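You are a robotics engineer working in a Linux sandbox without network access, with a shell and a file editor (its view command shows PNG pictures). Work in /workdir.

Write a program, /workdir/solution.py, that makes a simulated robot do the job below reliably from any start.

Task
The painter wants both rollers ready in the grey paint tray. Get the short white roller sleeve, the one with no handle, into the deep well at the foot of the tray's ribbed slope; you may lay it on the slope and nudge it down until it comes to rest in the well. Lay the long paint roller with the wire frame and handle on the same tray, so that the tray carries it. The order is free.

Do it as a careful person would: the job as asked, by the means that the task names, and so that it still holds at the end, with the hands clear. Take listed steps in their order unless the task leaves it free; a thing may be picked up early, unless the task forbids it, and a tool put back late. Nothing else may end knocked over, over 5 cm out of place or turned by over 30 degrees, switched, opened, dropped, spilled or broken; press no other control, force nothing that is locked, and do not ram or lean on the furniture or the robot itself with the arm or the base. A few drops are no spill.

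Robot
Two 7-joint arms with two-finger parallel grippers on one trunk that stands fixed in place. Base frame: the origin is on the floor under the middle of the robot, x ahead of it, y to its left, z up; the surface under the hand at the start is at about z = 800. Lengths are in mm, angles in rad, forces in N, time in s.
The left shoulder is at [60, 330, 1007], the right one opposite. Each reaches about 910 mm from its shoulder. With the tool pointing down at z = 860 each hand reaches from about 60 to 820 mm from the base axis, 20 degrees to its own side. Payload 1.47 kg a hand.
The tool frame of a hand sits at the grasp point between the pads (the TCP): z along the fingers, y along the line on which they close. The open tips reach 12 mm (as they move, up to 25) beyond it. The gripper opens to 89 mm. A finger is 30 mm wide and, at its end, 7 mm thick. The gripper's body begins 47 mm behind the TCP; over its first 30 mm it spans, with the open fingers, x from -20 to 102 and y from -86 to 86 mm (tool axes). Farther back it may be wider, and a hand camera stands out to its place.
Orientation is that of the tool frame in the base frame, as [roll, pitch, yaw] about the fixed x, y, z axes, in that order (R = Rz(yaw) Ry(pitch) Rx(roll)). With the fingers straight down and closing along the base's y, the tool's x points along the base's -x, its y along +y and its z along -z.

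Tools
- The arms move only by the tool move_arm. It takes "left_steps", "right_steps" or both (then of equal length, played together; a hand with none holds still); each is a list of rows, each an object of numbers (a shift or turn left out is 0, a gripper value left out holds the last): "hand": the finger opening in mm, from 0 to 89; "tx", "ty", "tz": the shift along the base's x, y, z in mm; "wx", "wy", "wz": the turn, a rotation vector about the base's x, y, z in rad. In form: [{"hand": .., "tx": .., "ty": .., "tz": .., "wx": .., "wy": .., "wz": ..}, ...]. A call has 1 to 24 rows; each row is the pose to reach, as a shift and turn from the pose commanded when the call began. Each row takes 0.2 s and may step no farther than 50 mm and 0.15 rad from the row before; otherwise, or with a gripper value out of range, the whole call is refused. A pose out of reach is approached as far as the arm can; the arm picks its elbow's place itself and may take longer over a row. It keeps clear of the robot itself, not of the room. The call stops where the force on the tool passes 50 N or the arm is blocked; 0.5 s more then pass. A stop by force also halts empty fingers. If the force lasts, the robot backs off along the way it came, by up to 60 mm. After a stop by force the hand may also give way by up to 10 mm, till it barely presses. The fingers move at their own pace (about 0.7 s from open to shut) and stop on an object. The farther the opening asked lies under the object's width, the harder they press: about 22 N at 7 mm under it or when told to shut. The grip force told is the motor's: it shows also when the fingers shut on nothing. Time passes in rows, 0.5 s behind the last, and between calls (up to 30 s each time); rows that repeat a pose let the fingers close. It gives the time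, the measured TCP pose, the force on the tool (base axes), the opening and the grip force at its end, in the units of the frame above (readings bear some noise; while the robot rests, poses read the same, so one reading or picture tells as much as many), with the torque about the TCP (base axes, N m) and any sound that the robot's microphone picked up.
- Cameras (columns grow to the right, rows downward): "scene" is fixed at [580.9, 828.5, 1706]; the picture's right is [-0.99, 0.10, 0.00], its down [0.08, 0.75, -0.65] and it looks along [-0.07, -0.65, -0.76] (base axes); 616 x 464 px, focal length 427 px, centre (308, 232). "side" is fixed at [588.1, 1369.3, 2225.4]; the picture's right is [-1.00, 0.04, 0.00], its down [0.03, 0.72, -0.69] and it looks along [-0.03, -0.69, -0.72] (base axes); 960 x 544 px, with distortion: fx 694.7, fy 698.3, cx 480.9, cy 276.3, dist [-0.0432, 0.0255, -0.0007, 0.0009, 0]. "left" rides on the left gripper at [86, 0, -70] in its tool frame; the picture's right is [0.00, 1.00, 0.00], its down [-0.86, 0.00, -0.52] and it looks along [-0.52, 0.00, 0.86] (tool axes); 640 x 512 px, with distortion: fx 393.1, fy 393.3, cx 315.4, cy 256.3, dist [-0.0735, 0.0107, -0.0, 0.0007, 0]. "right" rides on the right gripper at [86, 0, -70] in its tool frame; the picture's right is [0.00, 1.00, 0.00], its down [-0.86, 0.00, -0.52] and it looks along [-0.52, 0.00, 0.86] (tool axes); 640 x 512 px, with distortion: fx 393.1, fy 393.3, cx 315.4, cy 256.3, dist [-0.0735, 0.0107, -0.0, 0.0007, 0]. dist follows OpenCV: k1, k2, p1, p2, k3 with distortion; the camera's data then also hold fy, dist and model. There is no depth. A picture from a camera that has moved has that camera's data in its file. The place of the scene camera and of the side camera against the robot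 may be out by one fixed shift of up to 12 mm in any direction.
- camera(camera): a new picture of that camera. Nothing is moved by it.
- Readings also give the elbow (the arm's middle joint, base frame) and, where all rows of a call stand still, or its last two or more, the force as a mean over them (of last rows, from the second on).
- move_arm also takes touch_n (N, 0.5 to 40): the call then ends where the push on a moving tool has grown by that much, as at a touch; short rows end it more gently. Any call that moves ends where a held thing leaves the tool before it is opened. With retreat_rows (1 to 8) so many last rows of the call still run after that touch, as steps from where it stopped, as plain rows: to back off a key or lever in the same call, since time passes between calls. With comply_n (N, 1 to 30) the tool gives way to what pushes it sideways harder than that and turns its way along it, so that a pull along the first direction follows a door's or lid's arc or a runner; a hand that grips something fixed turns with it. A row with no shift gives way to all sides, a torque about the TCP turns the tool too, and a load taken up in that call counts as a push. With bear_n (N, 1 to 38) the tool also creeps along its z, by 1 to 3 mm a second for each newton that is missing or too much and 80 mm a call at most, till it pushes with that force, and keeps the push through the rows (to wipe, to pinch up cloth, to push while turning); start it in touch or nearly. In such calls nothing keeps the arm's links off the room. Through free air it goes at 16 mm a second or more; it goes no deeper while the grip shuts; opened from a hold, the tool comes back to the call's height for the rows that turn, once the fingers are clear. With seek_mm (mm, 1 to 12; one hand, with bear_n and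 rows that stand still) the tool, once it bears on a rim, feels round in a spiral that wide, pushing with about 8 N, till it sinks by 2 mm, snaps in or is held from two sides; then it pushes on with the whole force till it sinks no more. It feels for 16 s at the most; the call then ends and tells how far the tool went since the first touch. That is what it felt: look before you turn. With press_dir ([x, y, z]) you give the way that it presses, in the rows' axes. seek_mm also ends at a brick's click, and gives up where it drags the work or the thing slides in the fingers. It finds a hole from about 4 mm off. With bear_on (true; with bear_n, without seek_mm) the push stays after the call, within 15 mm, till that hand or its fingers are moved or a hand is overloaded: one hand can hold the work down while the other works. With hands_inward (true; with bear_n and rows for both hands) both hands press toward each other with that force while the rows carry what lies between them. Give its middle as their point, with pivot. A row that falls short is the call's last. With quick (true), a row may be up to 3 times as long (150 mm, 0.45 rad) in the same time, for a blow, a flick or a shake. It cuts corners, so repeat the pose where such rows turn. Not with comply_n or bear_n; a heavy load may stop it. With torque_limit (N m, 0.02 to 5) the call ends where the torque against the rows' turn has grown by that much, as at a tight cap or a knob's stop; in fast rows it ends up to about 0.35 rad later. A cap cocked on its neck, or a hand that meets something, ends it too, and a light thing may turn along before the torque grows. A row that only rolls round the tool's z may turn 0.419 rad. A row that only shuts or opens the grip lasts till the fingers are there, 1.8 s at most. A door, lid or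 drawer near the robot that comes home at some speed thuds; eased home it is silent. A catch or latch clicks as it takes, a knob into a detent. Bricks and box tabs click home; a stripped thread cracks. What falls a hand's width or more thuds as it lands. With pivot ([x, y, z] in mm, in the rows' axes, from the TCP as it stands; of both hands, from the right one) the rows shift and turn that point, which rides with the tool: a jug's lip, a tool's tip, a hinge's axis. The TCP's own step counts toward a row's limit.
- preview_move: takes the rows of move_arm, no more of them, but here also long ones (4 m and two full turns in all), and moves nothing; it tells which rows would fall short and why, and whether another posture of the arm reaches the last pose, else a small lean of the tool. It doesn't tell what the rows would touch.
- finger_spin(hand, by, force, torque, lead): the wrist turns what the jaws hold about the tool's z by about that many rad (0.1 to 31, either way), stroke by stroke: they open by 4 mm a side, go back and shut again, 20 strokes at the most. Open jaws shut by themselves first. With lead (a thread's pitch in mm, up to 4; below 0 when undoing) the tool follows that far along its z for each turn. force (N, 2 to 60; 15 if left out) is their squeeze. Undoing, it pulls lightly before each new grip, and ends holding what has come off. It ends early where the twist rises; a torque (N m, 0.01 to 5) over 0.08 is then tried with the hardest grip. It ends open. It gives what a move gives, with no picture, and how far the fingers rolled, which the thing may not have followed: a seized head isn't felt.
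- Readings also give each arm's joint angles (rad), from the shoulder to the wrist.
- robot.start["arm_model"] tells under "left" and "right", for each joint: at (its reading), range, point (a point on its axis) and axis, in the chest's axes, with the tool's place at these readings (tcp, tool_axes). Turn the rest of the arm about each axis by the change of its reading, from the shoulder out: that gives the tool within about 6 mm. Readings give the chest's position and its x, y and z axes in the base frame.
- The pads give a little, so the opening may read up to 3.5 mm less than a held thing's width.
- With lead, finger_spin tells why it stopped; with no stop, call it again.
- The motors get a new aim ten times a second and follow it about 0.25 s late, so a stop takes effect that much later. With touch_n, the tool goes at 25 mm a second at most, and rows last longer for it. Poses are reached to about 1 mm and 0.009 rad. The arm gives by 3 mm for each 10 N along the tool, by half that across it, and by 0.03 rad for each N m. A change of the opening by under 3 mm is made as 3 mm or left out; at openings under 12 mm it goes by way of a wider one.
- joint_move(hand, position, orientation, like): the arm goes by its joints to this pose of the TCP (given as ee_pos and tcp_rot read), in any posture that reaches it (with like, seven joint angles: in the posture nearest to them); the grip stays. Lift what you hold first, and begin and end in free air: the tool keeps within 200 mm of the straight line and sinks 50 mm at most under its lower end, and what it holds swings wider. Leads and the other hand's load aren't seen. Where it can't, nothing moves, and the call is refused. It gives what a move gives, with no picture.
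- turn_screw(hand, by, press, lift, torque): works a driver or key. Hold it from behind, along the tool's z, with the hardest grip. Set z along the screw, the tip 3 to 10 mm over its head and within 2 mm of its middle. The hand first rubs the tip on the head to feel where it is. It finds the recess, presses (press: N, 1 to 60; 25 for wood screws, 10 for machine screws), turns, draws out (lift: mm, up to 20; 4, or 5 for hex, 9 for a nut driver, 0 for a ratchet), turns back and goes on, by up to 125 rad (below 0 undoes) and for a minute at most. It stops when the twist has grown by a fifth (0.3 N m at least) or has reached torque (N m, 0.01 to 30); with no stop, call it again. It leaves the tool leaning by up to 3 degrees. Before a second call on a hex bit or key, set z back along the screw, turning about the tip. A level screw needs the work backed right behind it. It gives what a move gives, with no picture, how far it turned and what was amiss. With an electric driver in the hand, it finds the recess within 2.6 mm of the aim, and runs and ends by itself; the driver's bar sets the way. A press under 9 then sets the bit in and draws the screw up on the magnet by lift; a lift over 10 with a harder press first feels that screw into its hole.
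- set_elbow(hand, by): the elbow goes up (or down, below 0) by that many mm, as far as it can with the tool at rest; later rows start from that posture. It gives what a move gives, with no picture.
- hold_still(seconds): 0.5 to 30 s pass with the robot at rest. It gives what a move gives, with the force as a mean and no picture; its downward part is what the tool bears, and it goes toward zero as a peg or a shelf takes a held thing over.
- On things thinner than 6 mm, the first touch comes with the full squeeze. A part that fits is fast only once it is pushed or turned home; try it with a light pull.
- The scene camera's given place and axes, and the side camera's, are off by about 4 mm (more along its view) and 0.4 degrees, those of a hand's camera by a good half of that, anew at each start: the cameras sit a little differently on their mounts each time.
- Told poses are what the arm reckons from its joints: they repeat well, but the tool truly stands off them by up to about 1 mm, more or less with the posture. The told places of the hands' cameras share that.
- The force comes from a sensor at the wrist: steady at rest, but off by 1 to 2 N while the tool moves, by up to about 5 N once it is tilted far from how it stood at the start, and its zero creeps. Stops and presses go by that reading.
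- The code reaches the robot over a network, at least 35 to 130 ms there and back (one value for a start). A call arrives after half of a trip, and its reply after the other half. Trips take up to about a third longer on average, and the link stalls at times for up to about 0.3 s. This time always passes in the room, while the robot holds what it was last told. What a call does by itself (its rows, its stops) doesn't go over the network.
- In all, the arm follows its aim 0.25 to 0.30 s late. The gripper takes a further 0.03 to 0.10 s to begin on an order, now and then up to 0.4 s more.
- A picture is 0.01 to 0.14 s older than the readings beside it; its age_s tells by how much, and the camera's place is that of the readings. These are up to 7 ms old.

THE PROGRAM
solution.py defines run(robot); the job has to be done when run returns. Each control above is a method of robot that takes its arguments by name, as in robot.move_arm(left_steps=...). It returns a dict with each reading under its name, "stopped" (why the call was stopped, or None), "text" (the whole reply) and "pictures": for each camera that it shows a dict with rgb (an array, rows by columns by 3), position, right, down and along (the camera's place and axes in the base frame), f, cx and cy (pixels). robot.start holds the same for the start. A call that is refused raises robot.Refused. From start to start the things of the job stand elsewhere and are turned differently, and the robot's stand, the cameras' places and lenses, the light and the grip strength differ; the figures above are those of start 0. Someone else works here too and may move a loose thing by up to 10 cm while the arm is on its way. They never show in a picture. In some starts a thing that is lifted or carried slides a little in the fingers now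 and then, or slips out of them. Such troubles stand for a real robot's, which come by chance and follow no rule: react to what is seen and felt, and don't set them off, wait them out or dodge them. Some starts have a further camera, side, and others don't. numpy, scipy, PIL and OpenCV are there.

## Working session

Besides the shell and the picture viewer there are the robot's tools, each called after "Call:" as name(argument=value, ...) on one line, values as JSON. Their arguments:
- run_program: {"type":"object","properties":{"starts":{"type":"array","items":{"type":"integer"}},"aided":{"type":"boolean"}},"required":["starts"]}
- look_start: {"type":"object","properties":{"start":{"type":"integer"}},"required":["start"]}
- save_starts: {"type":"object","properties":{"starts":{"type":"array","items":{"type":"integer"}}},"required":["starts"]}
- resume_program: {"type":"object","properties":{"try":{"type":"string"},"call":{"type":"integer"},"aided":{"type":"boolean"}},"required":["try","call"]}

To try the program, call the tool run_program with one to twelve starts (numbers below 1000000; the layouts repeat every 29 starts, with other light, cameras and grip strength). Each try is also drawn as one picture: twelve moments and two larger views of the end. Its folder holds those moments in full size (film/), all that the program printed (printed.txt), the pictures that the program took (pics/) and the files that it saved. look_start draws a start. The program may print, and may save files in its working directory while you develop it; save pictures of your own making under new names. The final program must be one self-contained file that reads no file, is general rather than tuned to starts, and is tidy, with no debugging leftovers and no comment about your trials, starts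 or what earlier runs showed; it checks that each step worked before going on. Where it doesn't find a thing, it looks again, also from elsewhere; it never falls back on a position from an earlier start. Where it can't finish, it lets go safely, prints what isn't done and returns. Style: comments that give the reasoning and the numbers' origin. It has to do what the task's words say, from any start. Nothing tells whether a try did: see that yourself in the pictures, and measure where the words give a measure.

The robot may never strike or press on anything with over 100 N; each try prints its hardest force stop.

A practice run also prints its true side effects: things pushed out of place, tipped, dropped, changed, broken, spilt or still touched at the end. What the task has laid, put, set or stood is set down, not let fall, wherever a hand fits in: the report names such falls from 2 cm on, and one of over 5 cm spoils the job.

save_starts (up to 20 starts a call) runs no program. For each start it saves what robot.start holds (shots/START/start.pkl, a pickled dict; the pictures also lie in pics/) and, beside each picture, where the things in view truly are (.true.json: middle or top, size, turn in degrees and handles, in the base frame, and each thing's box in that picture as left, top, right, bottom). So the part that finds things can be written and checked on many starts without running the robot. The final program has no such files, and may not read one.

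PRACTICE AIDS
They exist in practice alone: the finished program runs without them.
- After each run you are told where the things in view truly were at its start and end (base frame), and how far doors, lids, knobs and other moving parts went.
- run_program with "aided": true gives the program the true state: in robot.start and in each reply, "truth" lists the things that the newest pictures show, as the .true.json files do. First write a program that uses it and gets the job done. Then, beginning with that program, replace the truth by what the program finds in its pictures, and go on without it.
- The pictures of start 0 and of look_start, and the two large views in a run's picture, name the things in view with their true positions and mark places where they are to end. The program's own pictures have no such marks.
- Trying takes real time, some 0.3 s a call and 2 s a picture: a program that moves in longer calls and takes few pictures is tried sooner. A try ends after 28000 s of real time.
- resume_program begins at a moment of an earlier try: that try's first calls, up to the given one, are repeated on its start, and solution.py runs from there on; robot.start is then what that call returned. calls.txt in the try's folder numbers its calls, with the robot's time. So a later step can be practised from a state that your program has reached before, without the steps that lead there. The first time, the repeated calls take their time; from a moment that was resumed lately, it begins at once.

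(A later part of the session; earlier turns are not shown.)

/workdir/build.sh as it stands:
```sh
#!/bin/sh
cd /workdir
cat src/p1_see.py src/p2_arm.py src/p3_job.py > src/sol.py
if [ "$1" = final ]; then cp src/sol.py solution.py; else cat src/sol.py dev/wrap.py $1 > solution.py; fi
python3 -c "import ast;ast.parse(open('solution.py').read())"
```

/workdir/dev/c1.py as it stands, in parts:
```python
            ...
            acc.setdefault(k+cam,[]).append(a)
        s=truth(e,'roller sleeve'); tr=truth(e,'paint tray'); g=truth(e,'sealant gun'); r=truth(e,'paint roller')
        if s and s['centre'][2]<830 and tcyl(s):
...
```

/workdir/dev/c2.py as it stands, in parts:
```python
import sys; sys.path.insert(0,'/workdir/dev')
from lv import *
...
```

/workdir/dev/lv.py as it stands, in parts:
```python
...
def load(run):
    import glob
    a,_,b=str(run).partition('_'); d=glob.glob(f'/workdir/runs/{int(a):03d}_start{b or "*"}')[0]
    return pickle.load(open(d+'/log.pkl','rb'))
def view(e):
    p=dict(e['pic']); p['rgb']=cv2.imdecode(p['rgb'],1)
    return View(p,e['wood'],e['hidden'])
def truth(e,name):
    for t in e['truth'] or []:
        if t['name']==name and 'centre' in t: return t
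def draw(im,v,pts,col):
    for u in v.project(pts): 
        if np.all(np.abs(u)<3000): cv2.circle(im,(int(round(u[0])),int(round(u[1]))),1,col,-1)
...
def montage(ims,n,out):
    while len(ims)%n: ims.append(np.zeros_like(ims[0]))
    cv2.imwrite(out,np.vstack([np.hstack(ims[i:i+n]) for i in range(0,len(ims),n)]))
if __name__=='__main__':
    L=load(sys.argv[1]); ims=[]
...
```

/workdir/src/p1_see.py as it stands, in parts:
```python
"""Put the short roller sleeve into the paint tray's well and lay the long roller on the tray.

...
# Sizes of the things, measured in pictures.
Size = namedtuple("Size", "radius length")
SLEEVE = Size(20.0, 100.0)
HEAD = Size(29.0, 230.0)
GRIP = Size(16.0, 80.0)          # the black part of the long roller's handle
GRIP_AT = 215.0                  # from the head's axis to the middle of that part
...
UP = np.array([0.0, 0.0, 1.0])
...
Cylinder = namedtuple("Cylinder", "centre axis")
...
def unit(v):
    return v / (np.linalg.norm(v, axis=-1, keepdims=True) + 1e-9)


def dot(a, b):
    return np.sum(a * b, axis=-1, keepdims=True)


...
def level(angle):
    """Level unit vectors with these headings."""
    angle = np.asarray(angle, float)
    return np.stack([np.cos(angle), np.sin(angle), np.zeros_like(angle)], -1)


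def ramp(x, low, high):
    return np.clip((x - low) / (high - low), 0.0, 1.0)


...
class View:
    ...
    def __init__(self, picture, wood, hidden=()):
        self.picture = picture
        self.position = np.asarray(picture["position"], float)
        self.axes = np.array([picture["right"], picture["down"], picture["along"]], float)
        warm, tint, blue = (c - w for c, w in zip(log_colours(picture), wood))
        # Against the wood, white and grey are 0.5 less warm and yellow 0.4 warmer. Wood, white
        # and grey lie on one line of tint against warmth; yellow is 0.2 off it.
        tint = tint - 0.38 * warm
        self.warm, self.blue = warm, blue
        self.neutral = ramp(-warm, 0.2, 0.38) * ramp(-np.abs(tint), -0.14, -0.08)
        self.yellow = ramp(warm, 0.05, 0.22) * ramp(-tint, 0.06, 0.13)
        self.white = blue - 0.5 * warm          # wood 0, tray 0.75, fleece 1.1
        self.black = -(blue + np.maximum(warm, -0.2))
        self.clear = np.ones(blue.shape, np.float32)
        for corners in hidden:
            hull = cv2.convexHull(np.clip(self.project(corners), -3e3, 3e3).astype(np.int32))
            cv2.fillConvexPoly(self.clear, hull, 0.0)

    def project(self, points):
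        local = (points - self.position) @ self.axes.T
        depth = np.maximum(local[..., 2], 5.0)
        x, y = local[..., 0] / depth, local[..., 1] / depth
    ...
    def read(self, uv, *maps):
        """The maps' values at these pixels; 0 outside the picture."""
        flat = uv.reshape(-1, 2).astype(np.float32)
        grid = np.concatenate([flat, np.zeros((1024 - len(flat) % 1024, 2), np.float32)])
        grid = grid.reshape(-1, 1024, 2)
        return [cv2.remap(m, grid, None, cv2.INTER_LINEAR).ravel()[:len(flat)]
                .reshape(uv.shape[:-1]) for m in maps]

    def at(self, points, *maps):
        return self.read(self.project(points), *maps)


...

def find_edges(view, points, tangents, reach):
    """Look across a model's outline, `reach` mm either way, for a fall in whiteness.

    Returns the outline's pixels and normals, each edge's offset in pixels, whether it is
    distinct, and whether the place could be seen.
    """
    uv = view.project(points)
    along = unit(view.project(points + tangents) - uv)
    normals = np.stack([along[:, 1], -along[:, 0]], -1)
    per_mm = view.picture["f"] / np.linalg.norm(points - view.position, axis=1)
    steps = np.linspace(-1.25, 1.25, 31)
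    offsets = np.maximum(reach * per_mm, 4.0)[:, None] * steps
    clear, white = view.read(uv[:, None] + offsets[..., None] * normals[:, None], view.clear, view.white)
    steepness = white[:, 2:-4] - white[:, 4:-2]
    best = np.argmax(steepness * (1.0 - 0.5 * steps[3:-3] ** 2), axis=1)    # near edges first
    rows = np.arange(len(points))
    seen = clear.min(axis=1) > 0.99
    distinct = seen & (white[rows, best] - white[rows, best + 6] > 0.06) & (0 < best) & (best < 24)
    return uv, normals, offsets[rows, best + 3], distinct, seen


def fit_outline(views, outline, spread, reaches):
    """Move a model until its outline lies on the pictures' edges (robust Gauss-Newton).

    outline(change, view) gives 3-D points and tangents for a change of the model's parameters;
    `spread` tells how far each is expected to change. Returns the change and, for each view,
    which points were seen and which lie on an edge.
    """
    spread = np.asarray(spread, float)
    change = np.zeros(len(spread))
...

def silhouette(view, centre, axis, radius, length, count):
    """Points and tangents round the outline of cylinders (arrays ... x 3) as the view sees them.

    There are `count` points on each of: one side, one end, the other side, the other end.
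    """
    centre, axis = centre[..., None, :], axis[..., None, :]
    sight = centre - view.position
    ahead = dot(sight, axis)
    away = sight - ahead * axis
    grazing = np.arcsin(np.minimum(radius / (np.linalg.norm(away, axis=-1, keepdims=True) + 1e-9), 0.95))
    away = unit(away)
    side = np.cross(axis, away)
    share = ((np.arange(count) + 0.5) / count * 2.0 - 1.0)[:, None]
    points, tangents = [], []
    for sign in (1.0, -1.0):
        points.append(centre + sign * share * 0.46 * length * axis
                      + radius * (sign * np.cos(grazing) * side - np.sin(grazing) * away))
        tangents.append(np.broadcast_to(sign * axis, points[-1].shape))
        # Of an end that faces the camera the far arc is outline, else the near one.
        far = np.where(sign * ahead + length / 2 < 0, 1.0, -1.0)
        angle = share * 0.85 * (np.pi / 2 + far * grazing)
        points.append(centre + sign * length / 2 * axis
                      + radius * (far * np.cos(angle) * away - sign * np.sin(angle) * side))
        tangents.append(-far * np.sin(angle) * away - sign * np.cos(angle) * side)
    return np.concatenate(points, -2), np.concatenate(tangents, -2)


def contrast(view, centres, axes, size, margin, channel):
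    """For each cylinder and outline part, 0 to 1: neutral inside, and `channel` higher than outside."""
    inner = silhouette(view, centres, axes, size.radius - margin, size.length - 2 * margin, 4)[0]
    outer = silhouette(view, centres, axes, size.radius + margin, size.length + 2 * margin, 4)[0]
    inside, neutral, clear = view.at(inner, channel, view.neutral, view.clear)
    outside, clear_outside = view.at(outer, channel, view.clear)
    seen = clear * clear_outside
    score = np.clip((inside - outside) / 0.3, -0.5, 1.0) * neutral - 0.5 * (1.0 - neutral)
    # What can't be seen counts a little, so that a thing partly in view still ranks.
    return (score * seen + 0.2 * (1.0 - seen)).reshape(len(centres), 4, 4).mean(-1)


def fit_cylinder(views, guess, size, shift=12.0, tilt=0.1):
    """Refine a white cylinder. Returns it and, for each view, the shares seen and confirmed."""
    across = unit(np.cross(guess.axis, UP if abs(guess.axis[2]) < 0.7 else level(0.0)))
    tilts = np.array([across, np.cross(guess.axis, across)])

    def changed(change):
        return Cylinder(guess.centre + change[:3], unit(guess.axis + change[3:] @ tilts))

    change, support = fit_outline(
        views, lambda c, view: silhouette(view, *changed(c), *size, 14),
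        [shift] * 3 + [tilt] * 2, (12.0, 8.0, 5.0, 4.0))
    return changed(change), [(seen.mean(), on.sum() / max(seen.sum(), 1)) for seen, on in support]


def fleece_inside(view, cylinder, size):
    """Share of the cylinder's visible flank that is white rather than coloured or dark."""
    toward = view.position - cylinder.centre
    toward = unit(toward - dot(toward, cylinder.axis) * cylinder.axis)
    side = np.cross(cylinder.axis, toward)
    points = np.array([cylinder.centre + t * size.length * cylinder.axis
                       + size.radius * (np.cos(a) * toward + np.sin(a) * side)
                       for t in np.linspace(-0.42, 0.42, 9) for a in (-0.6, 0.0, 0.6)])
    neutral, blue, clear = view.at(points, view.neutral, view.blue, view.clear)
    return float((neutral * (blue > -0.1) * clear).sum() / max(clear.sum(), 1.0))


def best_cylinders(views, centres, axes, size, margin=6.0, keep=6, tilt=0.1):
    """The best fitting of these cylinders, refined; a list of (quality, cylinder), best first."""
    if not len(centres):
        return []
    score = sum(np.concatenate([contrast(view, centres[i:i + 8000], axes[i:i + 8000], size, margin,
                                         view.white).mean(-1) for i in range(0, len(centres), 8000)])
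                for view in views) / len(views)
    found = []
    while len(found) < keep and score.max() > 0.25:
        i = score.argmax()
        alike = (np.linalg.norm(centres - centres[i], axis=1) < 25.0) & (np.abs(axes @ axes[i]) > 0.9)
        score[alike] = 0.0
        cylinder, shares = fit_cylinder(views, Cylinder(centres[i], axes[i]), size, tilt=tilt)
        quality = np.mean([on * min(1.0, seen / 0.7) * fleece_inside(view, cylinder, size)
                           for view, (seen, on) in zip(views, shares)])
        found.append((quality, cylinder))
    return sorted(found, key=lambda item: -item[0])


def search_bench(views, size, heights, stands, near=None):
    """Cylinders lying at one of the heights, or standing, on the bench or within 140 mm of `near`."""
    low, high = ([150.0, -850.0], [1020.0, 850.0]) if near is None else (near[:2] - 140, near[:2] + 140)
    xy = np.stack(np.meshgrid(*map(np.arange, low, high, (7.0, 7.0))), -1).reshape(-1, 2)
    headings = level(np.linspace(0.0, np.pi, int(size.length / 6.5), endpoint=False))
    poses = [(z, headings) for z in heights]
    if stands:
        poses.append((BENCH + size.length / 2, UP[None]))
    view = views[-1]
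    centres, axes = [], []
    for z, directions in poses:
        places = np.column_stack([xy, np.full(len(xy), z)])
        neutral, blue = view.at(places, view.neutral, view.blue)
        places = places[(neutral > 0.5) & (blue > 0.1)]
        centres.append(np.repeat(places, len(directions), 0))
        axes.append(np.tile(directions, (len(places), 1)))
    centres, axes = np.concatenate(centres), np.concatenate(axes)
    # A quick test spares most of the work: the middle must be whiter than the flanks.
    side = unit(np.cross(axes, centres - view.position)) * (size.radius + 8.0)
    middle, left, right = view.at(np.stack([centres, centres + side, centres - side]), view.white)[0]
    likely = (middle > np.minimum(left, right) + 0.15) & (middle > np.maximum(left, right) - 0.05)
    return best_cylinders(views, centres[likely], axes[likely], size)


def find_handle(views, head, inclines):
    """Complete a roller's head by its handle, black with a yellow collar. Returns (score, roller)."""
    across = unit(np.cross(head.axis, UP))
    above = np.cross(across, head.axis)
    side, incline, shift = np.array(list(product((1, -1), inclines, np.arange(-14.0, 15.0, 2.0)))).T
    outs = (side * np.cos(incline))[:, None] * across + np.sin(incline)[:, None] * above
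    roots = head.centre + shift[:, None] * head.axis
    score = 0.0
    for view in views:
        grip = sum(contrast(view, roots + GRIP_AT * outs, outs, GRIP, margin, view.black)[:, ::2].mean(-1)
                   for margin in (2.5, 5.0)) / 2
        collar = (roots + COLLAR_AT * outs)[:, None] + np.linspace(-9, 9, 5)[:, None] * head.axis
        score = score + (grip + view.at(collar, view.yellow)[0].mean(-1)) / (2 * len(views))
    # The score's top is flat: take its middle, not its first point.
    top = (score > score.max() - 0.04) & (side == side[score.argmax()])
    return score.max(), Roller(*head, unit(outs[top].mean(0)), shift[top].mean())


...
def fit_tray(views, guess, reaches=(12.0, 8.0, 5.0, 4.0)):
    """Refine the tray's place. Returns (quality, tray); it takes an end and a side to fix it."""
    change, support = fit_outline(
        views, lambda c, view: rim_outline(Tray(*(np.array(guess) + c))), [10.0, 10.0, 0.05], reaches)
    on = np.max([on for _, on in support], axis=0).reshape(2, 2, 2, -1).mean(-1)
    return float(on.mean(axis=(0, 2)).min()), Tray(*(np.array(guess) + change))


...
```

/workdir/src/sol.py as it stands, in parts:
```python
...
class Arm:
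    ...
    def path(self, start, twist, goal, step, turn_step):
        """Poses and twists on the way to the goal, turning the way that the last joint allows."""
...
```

View /tmp/a.png

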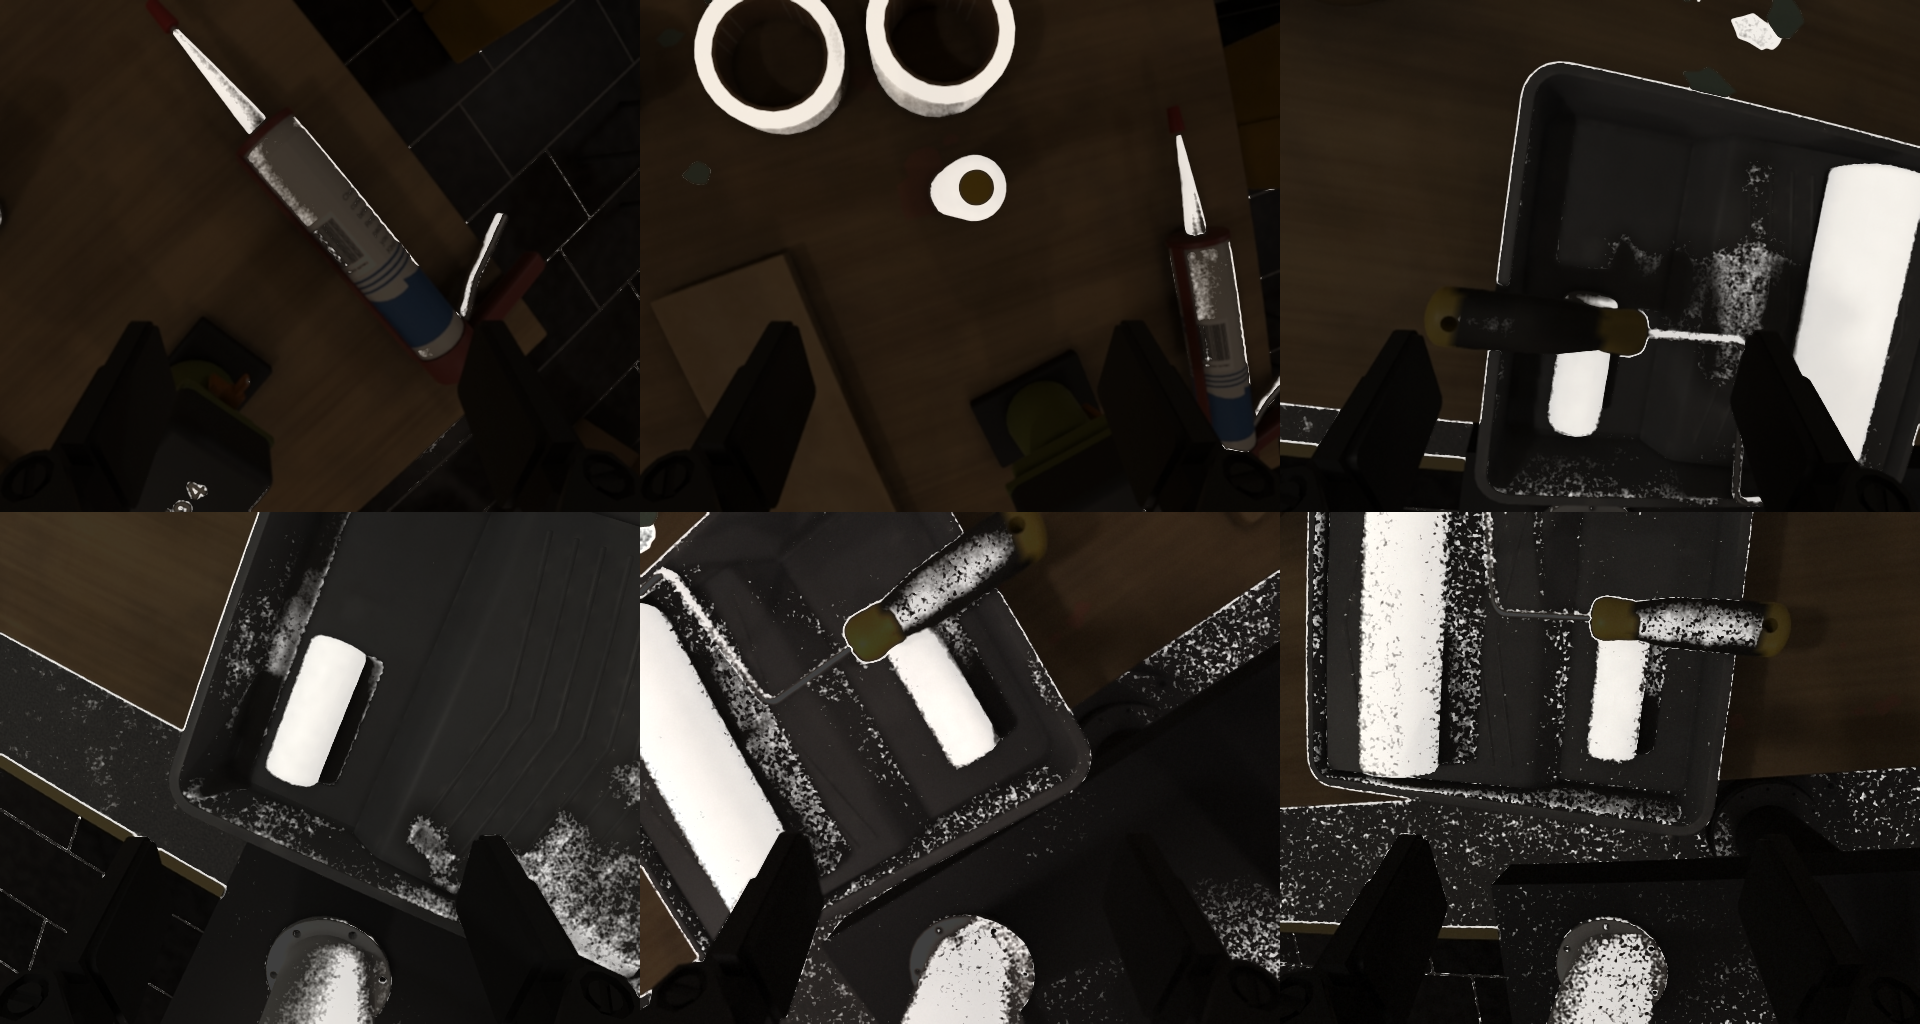

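```bash
cd /workdir; python3 - <<'E'
p=open('src/p1_see.py').read()
old=p[p.index("        # Against the wood, white and grey"):p.index("        self.clear = np.ones")]
new='''        # Against the wood, white and grey are 0.5 less warm and yellow 0.4 warmer. Wood, white
        # and grey lie on one line of tint against warmth; yellow is 0.2 off it.
        tint = tint - 0.38 * warm
        self.blue = blue
        self.neutral = ramp(-warm, 0.2, 0.38) * ramp(-np.abs(tint), -0.14, -0.08)
        self.yellow = ramp(warm, 0.05, 0.22) * ramp(-tint, 0.06, 0.13)
        self.white = blue - 0.5 * warm          # wood 0, tray 0.75, fleece 1.1
        self.black = -(blue + np.maximum(warm, -0.2))
        # The fleece is cream, -0.42 on this scale; white plastic has -0.51 and the tray -0.57.
        cream = cv2.medianBlur(warm - 2.0 * tint + 0.07 * blue, 5)
        fleece = (ramp(cream, -0.515, -0.465) * ramp(-warm, 0.2, 0.38) * ramp(blue, -0.2, 0.1)
                  * ramp(-np.abs(cv2.medianBlur(tint, 5)), -0.06, -0.04))
        # A roller is fleece with yellow ends. Thin seams between two other colours are dropped.
        self.roller = cv2.morphologyEx(np.maximum(fleece, self.yellow), cv2.MORPH_OPEN, np.ones((4, 4)))
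        self.roller = cv2.morphologyEx(self.roller, cv2.MORPH_CLOSE, np.ones((5, 5)))
'''
new=new.replace("np.ones((4, 4))","np.ones((5, 5))")
p=p.replace(old,new)
p=p.replace('''def find_edges(view, points, tangents, reach):
    """Look across a model's outline, `reach` mm either way, for a fall in whiteness.''','''def find_edges(view, channel, points, tangents, reach):
    """Look across a model's outline, `reach` mm either way, for a fall in that colour map.''')
p=p.replace('''    clear, white = view.read(uv[:, None] + offsets[..., None] * normals[:, None], view.clear, view.white)
    steepness = white[:, 2:-4] - white[:, 4:-2]''','''    clear, value = view.read(uv[:, None] + offsets[..., None] * normals[:, None],
                             view.clear, getattr(view, channel))
    steepness = value[:, 2:-4] - value[:, 4:-2]''')
p=p.replace("distinct = seen & (white[rows, best] - white[rows, best + 6] > 0.06) & (0 < best) & (best < 24)","distinct = seen & (value[rows, best] - value[rows, best + 6] > LEAST_FALL[channel]) & (0 < best) & (best < 24)")
p=p.replace("def find_edges(","LEAST_FALL = {\"white\": 0.06, \"roller\": 0.35}       # well above the grain of each map\n\n\ndef find_edges(")
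p=p.replace("def fit_outline(views, outline,","def fit_outline(views, channel, outline,")
p=p.replace("find_edges(view, points, tangents,","find_edges(view, channel, points, tangents,")
p=p.replace("        views, lambda c, view: silhouette","        views, \"roller\", lambda c, view: silhouette")
p=p.replace("        views, lambda c, view: rim_outline","        views, \"white\", lambda c, view: rim_outline")
a=p.index("def contrast("); b=p.index("def fit_cylinder(")
p=p[:a]+'''def contrast(view, channel, centres, axes, size, margin):
    """For each cylinder and outline part, up to 1: the colour map is higher inside than outside."""
    inner = silhouette(view, centres, axes, size.radius - margin, size.length - 2 * margin, 4)[0]
    outer = silhouette(view, centres, axes, size.radius + margin, size.length + 2 * margin, 4)[0]
    (inside, outside), clear = view.at(np.stack([inner, outer]), channel, view.clear)
    seen = clear.min(axis=0)
    # What can't be seen counts a little, so that a thing partly in view still ranks.
    score = np.clip(inside - outside, -0.5, 1.0) * seen + 0.2 * (1.0 - seen)
    return score.reshape(len(centres), 4, 4).mean(-1)


'''+p[b:]
p=p.replace('''    """Share of the cylinder's visible flank that is white rather than coloured or dark."""''','''    """Share of the cylinder's visible flank that has a roller's colours."""''')
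p=p.replace('''    neutral, blue, clear = view.at(points, view.neutral, view.blue, view.clear)
    return float((neutral * (blue > -0.1) * clear).sum() / max(clear.sum(), 1.0))''','''    roller, clear = view.at(points, view.roller, view.clear)
    return float((roller * clear).sum() / max(clear.sum(), 1.0))''')
p=p.replace('''    score = sum(np.concatenate([contrast(view, centres[i:i + 8000], axes[i:i + 8000], size, margin,
                                         view.white).mean(-1) for i in range(0, len(centres), 8000)])''','''    score = sum(np.concatenate([contrast(view, view.roller, centres[i:i + 8000], axes[i:i + 8000], size,
                                         margin).mean(-1) for i in range(0, len(centres), 8000)])''')
a=p.index("    view = views[-1]\n    centres, axes = [], []"); b=p.index("def find_handle(")
p=p[:a]+'''    centres, axes = [], []
    for z, directions in poses:
        places = np.column_stack([xy, np.full(len(xy), z)])
        # A quick test spares most of the work: every picture must show a roller's colours there.
        places = places[np.min([view.at(places, view.roller)[0] for view in views], axis=0) > 0.5]
        centres.append(np.repeat(places, len(directions), 0))
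        axes.append(np.tile(directions, (len(places), 1)))
    return best_cylinders(views, np.concatenate(centres), np.concatenate(axes), size)


'''+p[b:]
p=p.replace('''        grip = sum(contrast(view, roots + GRIP_AT * outs, outs, GRIP, margin, view.black)[:, ::2].mean(-1)
                   for margin in (2.5, 5.0)) / 2''','''        grip = sum(contrast(view, view.black, roots + GRIP_AT * outs, outs, GRIP, margin)[:, ::2].mean(-1)
                   for margin in (2.5, 5.0)) / 2''')
p=p.replace("self.black = -(blue + np.maximum(warm, -0.2))","self.black = -(blue + np.maximum(warm, -0.2)) / 0.3")
open('src/p1_see.py','w').write(p)
E
./build.sh; cat > dev/e1.py <<'E'
import sys, time; sys.path.insert(0,'/workdir/dev')
from lv import *
def tsleeve(e):
    t=truth(e,'roller sleeve')
    if not t: return None
    c=np.array(t['centre'],float)
    return Cylinder(c, UP if t['tilt']<10 else level(np.radians(t['yaw']+90)))
def thead(e):
    r=truth(e,'paint roller')
    if not r: return None
    u=level(np.radians(r['yaw'])); c=r['centre']+120.5*u+6*np.cross(UP,u); c[2]-=120*np.sin(np.radians(r['tilt']))
    return Cylinder(c,np.cross(UP,u))
def pairs(L):
    i=0
    while i+1<len(L):
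        a,b=L[i],L[i+1]
        d=np.linalg.norm(np.subtract(a['pic']['position'],b['pic']['position']))
        ang=np.arccos(np.dot(a['pic']['along'],b['pic']['along'])/np.linalg.norm(a['pic']['along'])/np.linalg.norm(b['pic']['along']))
        if a['wood']==b['wood'] and b['call']-a['call']==2 and 60<d<170 and 0.2<ang<0.35: yield i,d; i+=2
        else: i+=1
if __name__=='__main__':
  what=sys.argv[1]; errs=[]
  for run in sys.argv[2:]:
    L=load(run); out=[]
    for i,d in pairs(L):
        vs=[view(L[i]),view(L[i+1])]
        T=(tsleeve if what=='s' else thead)(L[i+1])
        t0=time.time()
        f=search_bench(vs,SLEEVE,(822.,842.,864.),True) if what=='s' else search_bench(vs,HEAD,(829.0, 850.0, 872.0, 894.0),False)
        vis=T is not None and all(v.at(T.centre[None],v.clear)[0][0]>.9 for v in vs)
        good=[(q,c) for q,c in f if T is not None and np.linalg.norm(c.centre-T.centre)<40]
        bad=max([q for q,c in f if T is None or np.linalg.norm(c.centre-T.centre)>=40]+[0])
        s=f'{i}{"c" if d<100 else ""}:'
        if good:
            q,c=good[0]; e=c.centre-T.centre; s+=f'{q:.2f}{np.round(e).astype(int).tolist()}a{np.linalg.norm(np.cross(c.axis,T.axis)):.2f}'.replace(' ','')
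            if q>.6: errs.append([*e,d<100,abs(T.axis[2])])
        elif vis: s+='MISS'
        if bad>0.3: s+=f'(F{bad:.2f})'
        out.append(s)
    print(run,' '.join(out))
  errs=np.array(errs)
  for c in (0,1):
    for st in (0,1):
        m=(errs[:,3]==c)&(errs[:,4]==st)
        if m.any(): print('close',c,'stand',st,m.sum(),errs[m,:3].mean(0).round(1),errs[m,:3].std(0).round(1))
E
time python3 dev/e1.py s 8_1 9_0 9_4 9_7 9_9 9_14 9_20
```

```text
8_1 0:0.96[0,3,0]a0.02 2c:0.93[-1,3,-3]a0.00 9:0.91[1,1,-1]a0.06(F0.30) 11c:0.94[-1,0,-4]a0.10 14:(F0.45) 16:(F0.47) 20:(F0.47) 22:0.82[0,-1,3]a0.06(F0.46) 25:0.85[-1,1,-3]a0.03(F0.47) 27c:0.86[-1,0,-4]a0.06(F0.35)
9_0 0:0.73[4,2,-3]a0.02(F0.47) 2c:0.75[3,2,-5]a0.01 10:0.98[4,-2,-3]a0.07(F0.46) 12c:0.97[2,-1,-4]a0.02 15:0.57[-16,-4,-1]a0.02(F0.33) 17:(F0.49) 21:(F0.49) 23:0.73[1,-2,1]a0.31(F0.50) 26:0.65[5,-1,3]a0.06(F0.45) 28c:0.80[4,-1,-1]a0.02(F0.47)
9_4 0:0.75[3,2,-5]a0.01(F0.40) 2c:0.65[2,2,-8]a0.00(F0.37) 10:0.93[1,1,-4]a0.01(F0.43) 12c:0.95[0,1,-6]a0.08(F0.36) 16:0.89[0,2,-3]a0.05(F0.51) 18c:0.90[-1,1,-4]a0.10(F0.33) 21:(F0.51) 23:(F0.49) 27:0.56[8,-2,8]a0.10(F0.45) 29:0.86[-4,0,3]a0.11(F0.46) 32:0.68[-3,1,2]a0.10(F0.49) 34c:0.79[1,1,-5]a0.07(F0.57)
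9_7 0:0.91[-1,-1,-4]a0.01(F0.40) 2c:0.91[-1,-1,-7]a0.00(F0.36) 6:0.71[1,-3,6]a0.27(F0.50) 8c: 10c: 12:(F0.42) 14c: 16c: 18:0.98[-2,-2,-4]a0.07(F0.60) 20c:0.98[-1,-2,-6]a0.02(F0.31) 25:0.95[1,-4,-3]a0.01(F0.49) 27c:0.95[0,-4,-6]a0.03(F0.32) 30:(F0.47) 32:(F0.48) 36:(F0.35) 38:0.77[1,-4,2]a0.28(F0.44) 41:0.68[4,-4,4]a0.16(F0.45) 43c:0.68[1,-4,-1]a0.04(F0.36) 46:0.69[4,-4,1]a0.04(F0.48) 48c:0.70[1,-4,-3]a0.04(F0.31)
9_9 0:0.81[0,-1,-2]a0.03(F0.44) 2c: 4c: 6:0.56[1,-2,-7]a0.13(F0.53) 8c:0.65[1,0,-4]a0.01(F0.39) 16:0.96[-2,-2,-4]a0.01(F0.52) 18c:0.93[-3,-1,-4]a0.09 21:(F0.51) 23:0.93[-3,-3,1]a0.15 27:0.88[-3,-3,0]a0.16(F0.47) 29:0.96[-3,-3,1]a0.15 33:0.98[-4,-3,1]a0.17 35:0.87[-3,-3,1]a0.18(F0.30) 39:0.90[-3,-3,1]a0.18(F0.48) 41:0.85[-2,-3,1]a0.15(F0.48) 45:0.95[-3,-2,-3]a0.04(F0.64) 47c:0.96[-3,-1,-4]a0.08(F0.36)
9_14 0:0.92[-1,3,0]a0.04(F0.47) 2c: 4c: 6:(F0.52) 8c: 10c:(F0.47) 12: 14c: 16c: 18:(F0.54) 20c:(F0.48) 22c:(F0.43) 24:0.67[-5,7,4]a0.13(F0.59) 26c:0.77[-1,1,-6]a0.00(F0.34) 35:0.91[-1,1,-2]a0.01(F0.43) 37c:0.90[-2,1,-5]a0.02(F0.39) 40:(F0.50) 42:(F0.53) 46:(F0.37) 48:(F0.50) 50:0.55[1,3,3]a0.12(F0.57) 53:0.69[2,2,3]a0.11(F0.50) 55c:0.61[-5,1,1]a0.25(F0.51)
9_20 0:0.88[0,-2,-3]a0.01(F0.31) 2c: 4c:(F0.31) 6:(F0.54) 8c:0.85[0,-1,-1]a0.00 16:0.93[5,2,0]a0.05(F0.32) 18c:0.97[3,1,-4]a0.02 21:(F0.48) 23:(F0.47) 27:(F0.42) 29:0.77[1,-2,-7]a0.04(F0.46) 32:0.78[5,1,-3]a0.04(F0.47) 34c:0.75[6,1,3]a0.08(F0.46) 37:0.76[6,1,1]a0.07(F0.46) 39c:0.76[6,0,3]a0.07(F0.46)
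close 0 stand 0 31 [ 0.2 -1.3 -0.2] [2.9 2.  2.9]
close 0 stand 1 8 [-0.   1.6 -1.7] [2.4 2.7 2.7]
close 1 stand 0 18 [ 0.4 -0.5 -3. ] [3.  1.8 2.8]
close 1 stand 1 7 [ 0.5  0.8 -4.7] [1.6 1.4 2. ]
real	1m28.625s
user	1m23.187s
sys	0m6.270s
```

```bash
cd /workdir; python3 - <<'E'
p=open('src/p1_see.py').read()
a=p.index("def silhouette("); b=p.index("def contrast(")
p=p[:a]+'''def silhouette(view, centre, axis, size, count, grown=0.0):
    """Points and tangents round the outline of cylinders (arrays ... x 3) as the view sees them.

    There are `count` points on each of: one side, one end, the other side, the other end.
    Rounded edges make it the outline of a smaller, sharp cylinder, set out by their radius.
    """
    radius, length = size.radius - size.rounding, size.length - 2 * size.rounding
    centre, axis = centre[..., None, :], axis[..., None, :]
    sight = centre - view.position
    ahead = dot(sight, axis)
    away = sight - ahead * axis
    grazing = np.arcsin(np.minimum(radius / (np.linalg.norm(away, axis=-1, keepdims=True) + 1e-9), 0.95))
    away = unit(away)
    side = np.cross(axis, away)
    share = ((np.arange(count) + 0.5) / count * 2.0 - 1.0)[:, None]
    points, tangents = [], []
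    for sign in (1.0, -1.0):
        points.append(centre + sign * share * length / 2 * axis
                      + radius * (sign * np.cos(grazing) * side - np.sin(grazing) * away))
        tangents.append(np.broadcast_to(sign * axis, points[-1].shape))
        # Of an end that faces the camera the far arc is outline, else the near one.
        far = np.where(sign * ahead + length / 2 < 0, 1.0, -1.0)
        angle = share * 0.9 * (np.pi / 2 + far * grazing)
        points.append(centre + sign * length / 2 * axis
                      + radius * (far * np.cos(angle) * away - sign * np.sin(angle) * side))
        tangents.append(-far * np.sin(angle) * away - sign * np.cos(angle) * side)
    points, tangents = np.concatenate(points, -2), np.concatenate(tangents, -2)
    outward = unit(np.cross(tangents, points - view.position))
    return points + (size.rounding + grown) * outward, tangents


'''+p[b:]
p=p.replace('''    inner = silhouette(view, centres, axes, size.radius - margin, size.length - 2 * margin, 4)[0]
    outer = silhouette(view, centres, axes, size.radius + margin, size.length + 2 * margin, 4)[0]
    (inside, outside), clear = view.at(np.stack([inner, outer]), channel, view.clear)''','''    rings = silhouette(view, centres, axes, size, 4, np.reshape([-margin, margin], (2, 1, 1, 1)))[0]
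    (inside, outside), clear = view.at(rings, channel, view.clear)''')
p=p.replace("silhouette(view, *changed(c), *size, 14)","silhouette(view, *changed(c), size, 14)")
p=p.replace('Size = namedtuple("Size", "radius length")','Size = namedtuple("Size", "radius length rounding")')
p=p.replace("SLEEVE = Size(20.0, 100.0)","SLEEVE = Size(20.0, 100.0, 5.0)").replace("HEAD = Size(29.0, 230.0)","HEAD = Size(29.0, 230.0, 5.0)").replace("GRIP = Size(16.0, 80.0)  ","GRIP = Size(16.0, 80.0, 0.0)")
open('src/p1_see.py','w').write(p)
E
./build.sh; cat > dev/e2.py <<'E'
import sys; sys.path.insert(0,'/workdir/dev')
from e1 import *
what=sys.argv[1]; S=SLEEVE if what=='s' else HEAD; ims=[]
for run in sys.argv[2:]:
    L=load(run)
    for i,d in pairs(L):
        if (d>100)==(what=='s'): continue
        T=(tsleeve if what=='s' else thead)(L[i+1]); vs=[view(L[i]),view(L[i+1])]
        if T is None or not all(v.at(T.centre[None],v.clear)[0][0]>.9 for v in vs): continue
        tl=np.cross(T.axis,UP)
        def ol(c,v): return silhouette(v,T.centre+[c[0],c[1],c[6]],unit(T.axis+c[2]*tl),Size(S.radius+c[3],S.length+c[4],S.rounding+c[5]),14)
        c,sup=fit_outline(vs,'roller',ol,[8,8,.05,3,5,4,.5],(10.,6.,4.,4.,4.))
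        on=[round(o.sum()/max(1,s.sum()),2) for s,o in sup]
        if min(on)>.8: print(run,i,'stand' if T.axis[2] else 'lie',np.round(c[3:6]+S,1),on)
        if len(ims)<12 and (T.axis[2] or len(ims)%3==0):
            v=vs[0]; im=bgr(v); draw(im,v,ol(c,v)[0],(0,0,255)); u=v.project(T.centre).astype(int); im=cv2.copyMakeBorder(im,100,100,100,100,0)[u[1]+20:u[1]+180,u[0]+20:u[0]+180]; ims.append(cv2.resize(im,None,fx=2,fy=2))
montage(ims,4,'/tmp/a.png')
E
python3 dev/e2.py s 8_1 9_0 9_4 9_7 9_9 9_14 9_20 | sed 's/np.float64//g'; cp /tmp/a.png /tmp/b.png;  python3 dev/e2.py h 8_1 9_0 9_4 9_7 9_14 9_20| sed 's/np.float64//g'
```

```text
8_1 2 stand [20.2 99.2  4.8] [(1.0), (1.0)]
8_1 11 lie [19.8 98.8  5.7] [(1.0), (1.0)]
8_1 27 lie [19.5 97.3  3.8] [(1.0), (0.89)]
9_0 2 stand [20.3 98.2  5.8] [(0.89), (1.0)]
9_0 12 lie [ 19.9 101.2   7.1] [(1.0), (1.0)]
9_4 2 stand [19.5 97.4  5.8] [(1.0), (1.0)]
9_4 12 lie [19.4 99.   6.8] [(1.0), (1.0)]
9_4 18 lie [19.2 99.   6.4] [(1.0), (1.0)]
9_4 34 lie [19.3 99.6  7.7] [(0.82), (0.91)]
9_7 2 stand [20.3 96.8  6.8] [(1.0), (1.0)]
9_7 20 lie [20.  99.7  6.8] [(1.0), (1.0)]
9_7 27 lie [ 19.4 100.    7.6] [(1.0), (1.0)]
9_9 8 stand [20.  95.4  2.3] [(1.0), (0.93)]
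9_9 18 lie [ 19.7 100.1   7. ] [(1.0), (1.0)]
9_9 47 lie [ 19.7 100.1   6.8] [(1.0), (1.0)]
9_14 26 stand [19.9 97.1  5.5] [(1.0), (1.0)]
9_14 37 lie [ 19.2 100.1   6.7] [(1.0), (1.0)]
9_20 8 stand [ 20.3 100.4   3.7] [(1.0), (1.0)]
9_20 18 lie [ 19.8 100.6   7.2] [(1.0), (1.0)]
8_1 14 lie [ 29.4 233.7   5.2] [(0.93), (0.86)]
8_1 16 lie [ 29.4 234.    5.5] [(0.88), (0.95)]
8_1 22 lie [ 29.3 233.3   4.7] [(1.0), (0.98)]
8_1 25 lie [ 29.3 233.8   4.8] [(1.0), (0.95)]
9_0 17 lie [ 29.4 234.2   2.9] [(0.89), (0.91)]
9_0 23 lie [ 29.2 236.7   5.1] [(1.0), (1.0)]
9_0 26 lie [ 29.1 236.6   6.5] [(1.0), (1.0)]
9_4 21 lie [ 29.2 233.1   5.4] [(0.98), (0.95)]
9_4 23 lie [ 29.1 233.3   5.1] [(0.93), (0.91)]
9_4 27 lie [ 28.9 230.2   6.8] [(0.9), (0.93)]
9_4 29 lie [ 28.8 233.8   5. ] [(1.0), (1.0)]
9_4 32 lie [ 28.9 235.2   6.6] [(1.0), (1.0)]
9_7 30 lie [ 29.5 233.8   5.2] [(0.91), (0.95)]
9_7 32 lie [ 29.4 234.4   6.2] [(0.95), (1.0)]
9_7 38 lie [ 28.9 233.2   5.4] [(1.0), (1.0)]
9_7 41 lie [ 28.8 233.9   5.7] [(1.0), (1.0)]
9_7 46 lie [ 29.1 234.4   5.9] [(1.0), (1.0)]
9_14 18 lie [ 29.1 234.4   3.6] [(0.95), (0.91)]
9_14 40 lie [ 29.1 235.2   5. ] [(0.98), (0.96)]
9_14 42 lie [ 29.  234.5   4. ] [(0.96), (0.95)]
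9_14 50 lie [ 29.2 235.5   4.4] [(1.0), (1.0)]
9_14 53 lie [ 29.  235.1   4.7] [(1.0), (1.0)]
9_20 21 lie [ 29.3 235.    5.1] [(0.89), (1.0)]
9_20 23 lie [ 29.5 235.6   5.1] [(0.89), (0.88)]
9_20 27 lie [ 29.2 229.5   5.2] [(0.83), (0.87)]
9_20 29 lie [ 29.4 236.5   4.8] [(1.0), (1.0)]
9_20 32 lie [ 28.6 237.4   6.3] [(1.0), (0.91)]
9_20 37 lie [ 29.  237.9   6.8] [(1.0), (1.0)]
```

View /tmp/b.png

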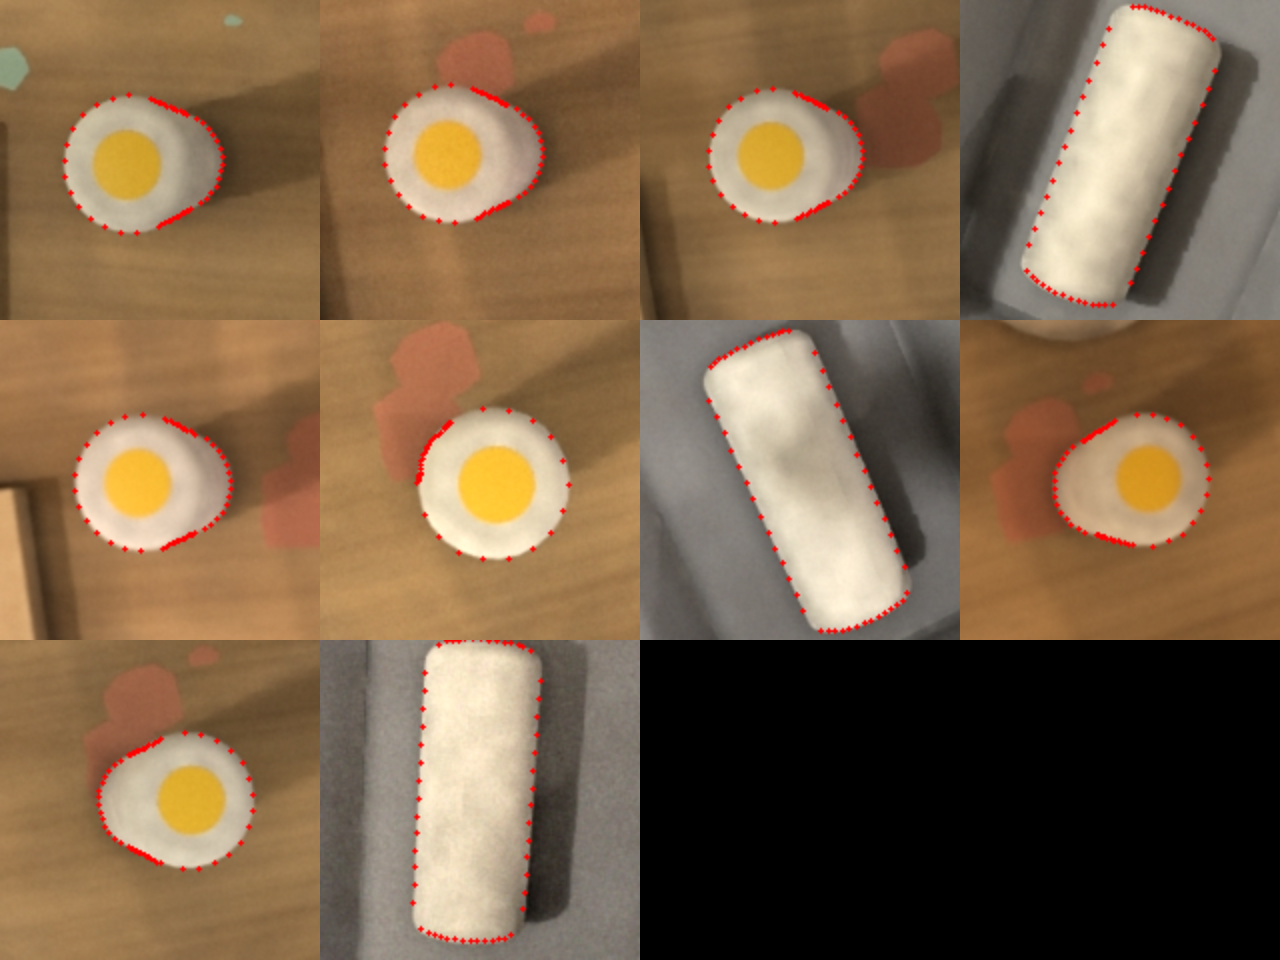

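```bash
cd /workdir; python3 - <<'E'
p=open('src/p1_see.py').read()
p=p.replace("SLEEVE = Size(20.0, 100.0, 5.0)","SLEEVE = Size(20.0, 100.0, 7.0)").replace("HEAD = Size(29.0, 230.0, 5.0)","HEAD = Size(29.0, 234.0, 5.0)")
a=p.index("def fleece_inside("); b=p.index("def best_cylinders(")
p=p[:a]+'''def filled(view, cylinder, size):
    """Share of the cylinder's picture that has a roller's colours."""
    side = unit(np.cross(cylinder.axis, cylinder.centre - view.position))
    points = np.array([cylinder.centre + t * size.length * cylinder.axis + s * size.radius * side
                       for t in np.linspace(-0.42, 0.42, 9) for s in (-0.6, 0.0, 0.6)])
    roller, clear = view.at(points, view.roller, view.clear)
    return float((roller * clear).sum() / max(clear.sum(), 1.0))


'''+p[b:]
p=p.replace("fleece_inside(","filled(")
open('src/p1_see.py','w').write(p)
E
./build.sh; python3 dev/e1.py s 8_1 9_0 9_4 9_7 9_9 9_14 9_20; python3 dev/e1.py h 9_0 9_7 9_14 9_20
grep -h "take\|choose" runs/009_start9/printed.txt | head -3
python3 - <<'E'
import sys; sys.path.insert(0,'/workdir/dev')
from e1 import *
ims=[]
for run,i,w in [('9_9',26,'h'),('9_0',19,'h'),('9_7',34,'h'),('9_14',44,'h'),('9_4',5,'s'),('9_7',22,'s')]:
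    e=load(run)[i]; v=view(e); T=(thead if w=='h' else tsleeve)(e); S=HEAD if w=='h' else SLEEVE
    im=bgr(v); 
    if T:
        c,sh=fit_cylinder([v],T,S,5.,.04); print(run,np.round(c.centre-T.centre,1),sh, filled(v,c,S)); draw(im,v,silhouette(v,*c,S,14)[0],(0,0,255))
    im[:,:,1]=np.maximum(im[:,:,1],(v.roller*200).astype(np.uint8)); ims.append(im)
montage(ims,3,'/tmp/a.png')
E
```

```text
8_1 0:1.00[0,3,2]a0.00 2c:1.00[-1,3,2]a0.00 9:1.00[1,1,3]a0.03 11c:1.00[0,1,0]a0.03(F0.52) 14:(F0.49) 16:(F0.47) 20:(F0.48) 22:0.82[1,-2,4]a0.04(F0.46) 25:0.93[0,1,1]a0.03(F0.64) 27c:0.94[0,0,1]a0.05(F0.60)
9_0 0:0.95[4,2,2]a0.01(F0.48) 2c:0.96[3,2,1]a0.01(F0.32) 10:1.00[3,-2,0]a0.01(F0.60) 12c:1.00[2,-1,1]a0.01(F0.51) 15:0.69[-11,-3,2]a0.01(F0.32) 17:(F0.46) 21:(F0.34) 23:0.74[2,-1,4]a0.19(F0.53) 26:0.67[3,-2,2]a0.01(F0.44) 28c:0.82[4,-1,0]a0.03(F0.46)
9_4 0:1.00[3,2,-1]a0.01(F0.50) 2c:1.00[2,1,-2]a0.00(F0.38) 10:1.00[1,1,0]a0.00(F0.48) 12c:1.00[0,1,-2]a0.00(F0.50) 16:1.00[0,1,0]a0.02(F0.48) 18c:0.99[0,1,-1]a0.04 21:(F0.50) 23:(F0.48) 27:0.56[2,-1,4]a0.08(F0.47) 29:0.90[-1,0,2]a0.04(F0.47) 32:0.76[-1,1,1]a0.03(F0.49) 34c:0.86[0,1,-1]a0.01(F0.63)
9_7 0:1.00[-1,-1,0]a0.00(F0.50) 2c:1.00[-1,-1,-1]a0.00(F0.39) 6:0.70[1,-3,5]a0.10(F0.53) 8c: 10c: 12:(F0.51) 14c: 16c: 18:1.00[0,-1,3]a0.04(F0.66) 20c:1.00[-1,-2,0]a0.02(F0.68) 25:1.00[1,-4,1]a0.03(F0.55) 27c:0.99[0,-4,-1]a0.01(F0.45) 30:(F0.49) 32:(F0.46) 36: 38:0.79[1,-3,4]a0.19(F0.53) 41:0.63[1,-4,1]a0.01(F0.46) 43c:0.74[-1,-4,-2]a0.01(F0.59) 46:0.76[2,-4,2]a0.06(F0.48) 48c:0.81[-1,-3,-3]a0.07(F0.38)
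9_9 0:0.99[1,-1,1]a0.01(F0.53) 2c: 4c: 6:0.62[1,-1,-5]a0.06(F0.56) 8c:0.95[1,0,0]a0.01(F0.40) 16:1.00[-2,-2,0]a0.02(F0.49) 18c:1.00[-2,-2,0]a0.02(F0.36) 21:(F0.48) 23:0.93[-1,-3,2]a0.01(F0.32) 27:0.89[-2,-3,1]a0.02(F0.47) 29:0.96[-2,-3,2]a0.01(F0.31) 33:0.97[-2,-3,2]a0.02(F0.46) 35:0.86[-2,-3,2]a0.05 39:0.88[-2,-3,2]a0.04(F0.49) 41:0.86[-1,-3,2]a0.02(F0.46) 45:1.00[-2,-2,0]a0.02(F0.61) 47c:1.00[-2,-1,0]a0.02(F0.46)
9_14 0:1.00[-1,3,2]a0.02(F0.52) 2c: 4c: 6:(F0.54) 8c:(F0.36) 10c:(F0.50) 12: 14c: 16c: 18:(F0.47) 20c:(F0.44) 22c:(F0.43) 24:0.71[-4,6,-1]a0.11(F0.44) 26c:1.00[-1,1,0]a0.00(F0.39) 35:1.00[-2,2,-1]a0.02 37c:0.98[-2,1,-1]a0.01(F0.50) 40:(F0.49) 42:(F0.49) 46:(F0.33) 48:(F0.51) 50:0.71[-6,2,6]a0.36(F0.57) 53:0.73[1,2,10]a0.05(F0.51) 55c:0.60[-6,1,-4]a0.03(F0.53)
9_20 0:1.00[0,-2,-1]a0.01(F0.33) 2c: 4c:(F0.33) 6:(F0.57) 8c:1.00[0,-1,4]a0.00(F0.34) 16:1.00[4,2,3]a0.02 18c:1.00[3,2,1]a0.02 21:(F0.46) 23:(F0.47) 27:0.36[-5,-1,-2]a0.01(F0.46) 29:0.83[1,0,-5]a0.03(F0.47) 32:0.82[4,1,-1]a0.02(F0.48) 34c:0.76[4,1,2]a0.01(F0.48) 37:0.80[4,1,2]a0.00(F0.50) 39c:0.78[3,1,1]a0.00(F0.48)
close 0 stand 0 33 [-0.1 -1.1  2. ] [2.9 2.  2.4]
close 0 stand 1 9 [0.3 1.2 0.1] [2.2 2.4 2.2]
close 1 stand 0 18 [ 0.1 -0.4 -0.5] [2.4 1.8 1.5]
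close 1 stand 1 7 [0.5 0.8 0.5] [1.6 1.3 1.8]
9_0 0: 2c: 10: 12c: 15:0.84[2,0,5]a0.01 17:0.92[1,0,4]a0.01(F0.32) 21: 23:0.99[4,-2,2]a0.03 26:1.00[3,-2,2]a0.02 28c:0.85[2,-1,2]a0.02(F0.40)
9_7 0: 2c: 6: 8c: 10c: 12: 14c: 16c: 18: 20c: 25: 27c: 30:0.95[1,-3,2]a0.00(F0.32) 32:0.97[1,-3,0]a0.01 36: 38:1.00[2,-6,-1]a0.01 41:1.00[1,-6,-1]a0.02 43c:0.32[-1,-4,-2]a0.05 46:1.00[2,-5,0]a0.01 48c:0.37[6,-2,-5]a0.01
9_14 0: 2c: 4c: 6: 8c: 10c: 12: 14c: 16c: 18:0.93[-2,4,3]a0.01(F0.39) 20c:0.97[-2,3,2]a0.01(F0.36) 22c:0.95[-2,3,2]a0.01(F0.35) 24: 26c: 35: 37c: 40:0.96[-2,3,2]a0.01 42:0.96[-2,4,2]a0.01 46:(F0.31) 48: 50:1.00[-1,3,1]a0.03 53:1.00[-2,3,1]a0.02 55c:0.47[-1,-1,-2]a0.01
9_20 0: 2c: 4c: 6: 8c: 16: 18c: 21:0.95[4,2,3]a0.02(F0.44) 23:0.90[3,3,2]a0.01(F0.31) 27:0.82[-1,2,2]a0.02(F0.41) 29:1.00[3,2,4]a0.02 32:0.98[4,2,2]a0.02 34c:0.84[3,3,1]a0.01(F0.36) 37:1.00[3,1,4]a0.01 39c:0.88[3,3,1]a0.02(F0.36)
close 0 stand 0 20 [1.2 0.1 2. ] [2.  3.1 1.6]
close 1 stand 0 5 [0.8 2.2 1.3] [2.2 1.6 0.6]
  choose right(0.00,([631.3, -448.5, 881.4],z[0.0, 0.01, -1.0]x[0.98, -0.2, -0.0]),74.00,(24.00,44.00)) 1.3s
  take ([631.1, -448.8, 846.9],[0.01, -0.02, 1.0]) open 32.8 24.7s
  choose left(0.18,([636.9, 202.6, 833.8],z[0.0, -0.01, -1.0]x[-0.11, 0.99, -0.01]),80.00,(50.00,62.00)) 1.9s
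9_9 [ 3.  -1.8  0.6] [(np.float64(0.7142857142857143), np.float64(1.0))] 1.0
9_0 [1.7 1.2 1.9] [(np.float64(1.0), np.float64(0.9107142857142857))] 1.0
9_7 [ 1.5 -2.3 -1.3] [(np.float64(0.8928571428571429), np.float64(1.0))] 1.0
9_14 [0.4 2.4 2.1] [(np.float64(0.5178571428571429), np.float64(1.0))] 0.9877023100852966
9_4 [-0.   1.4 -5.4] [(np.float64(1.0), np.float64(0.8928571428571429))] 0.9202976822853088
9_7 [-2.4  0.6 -1.6] [(np.float64(1.0), np.float64(0.9821428571428571))] 1.0
```

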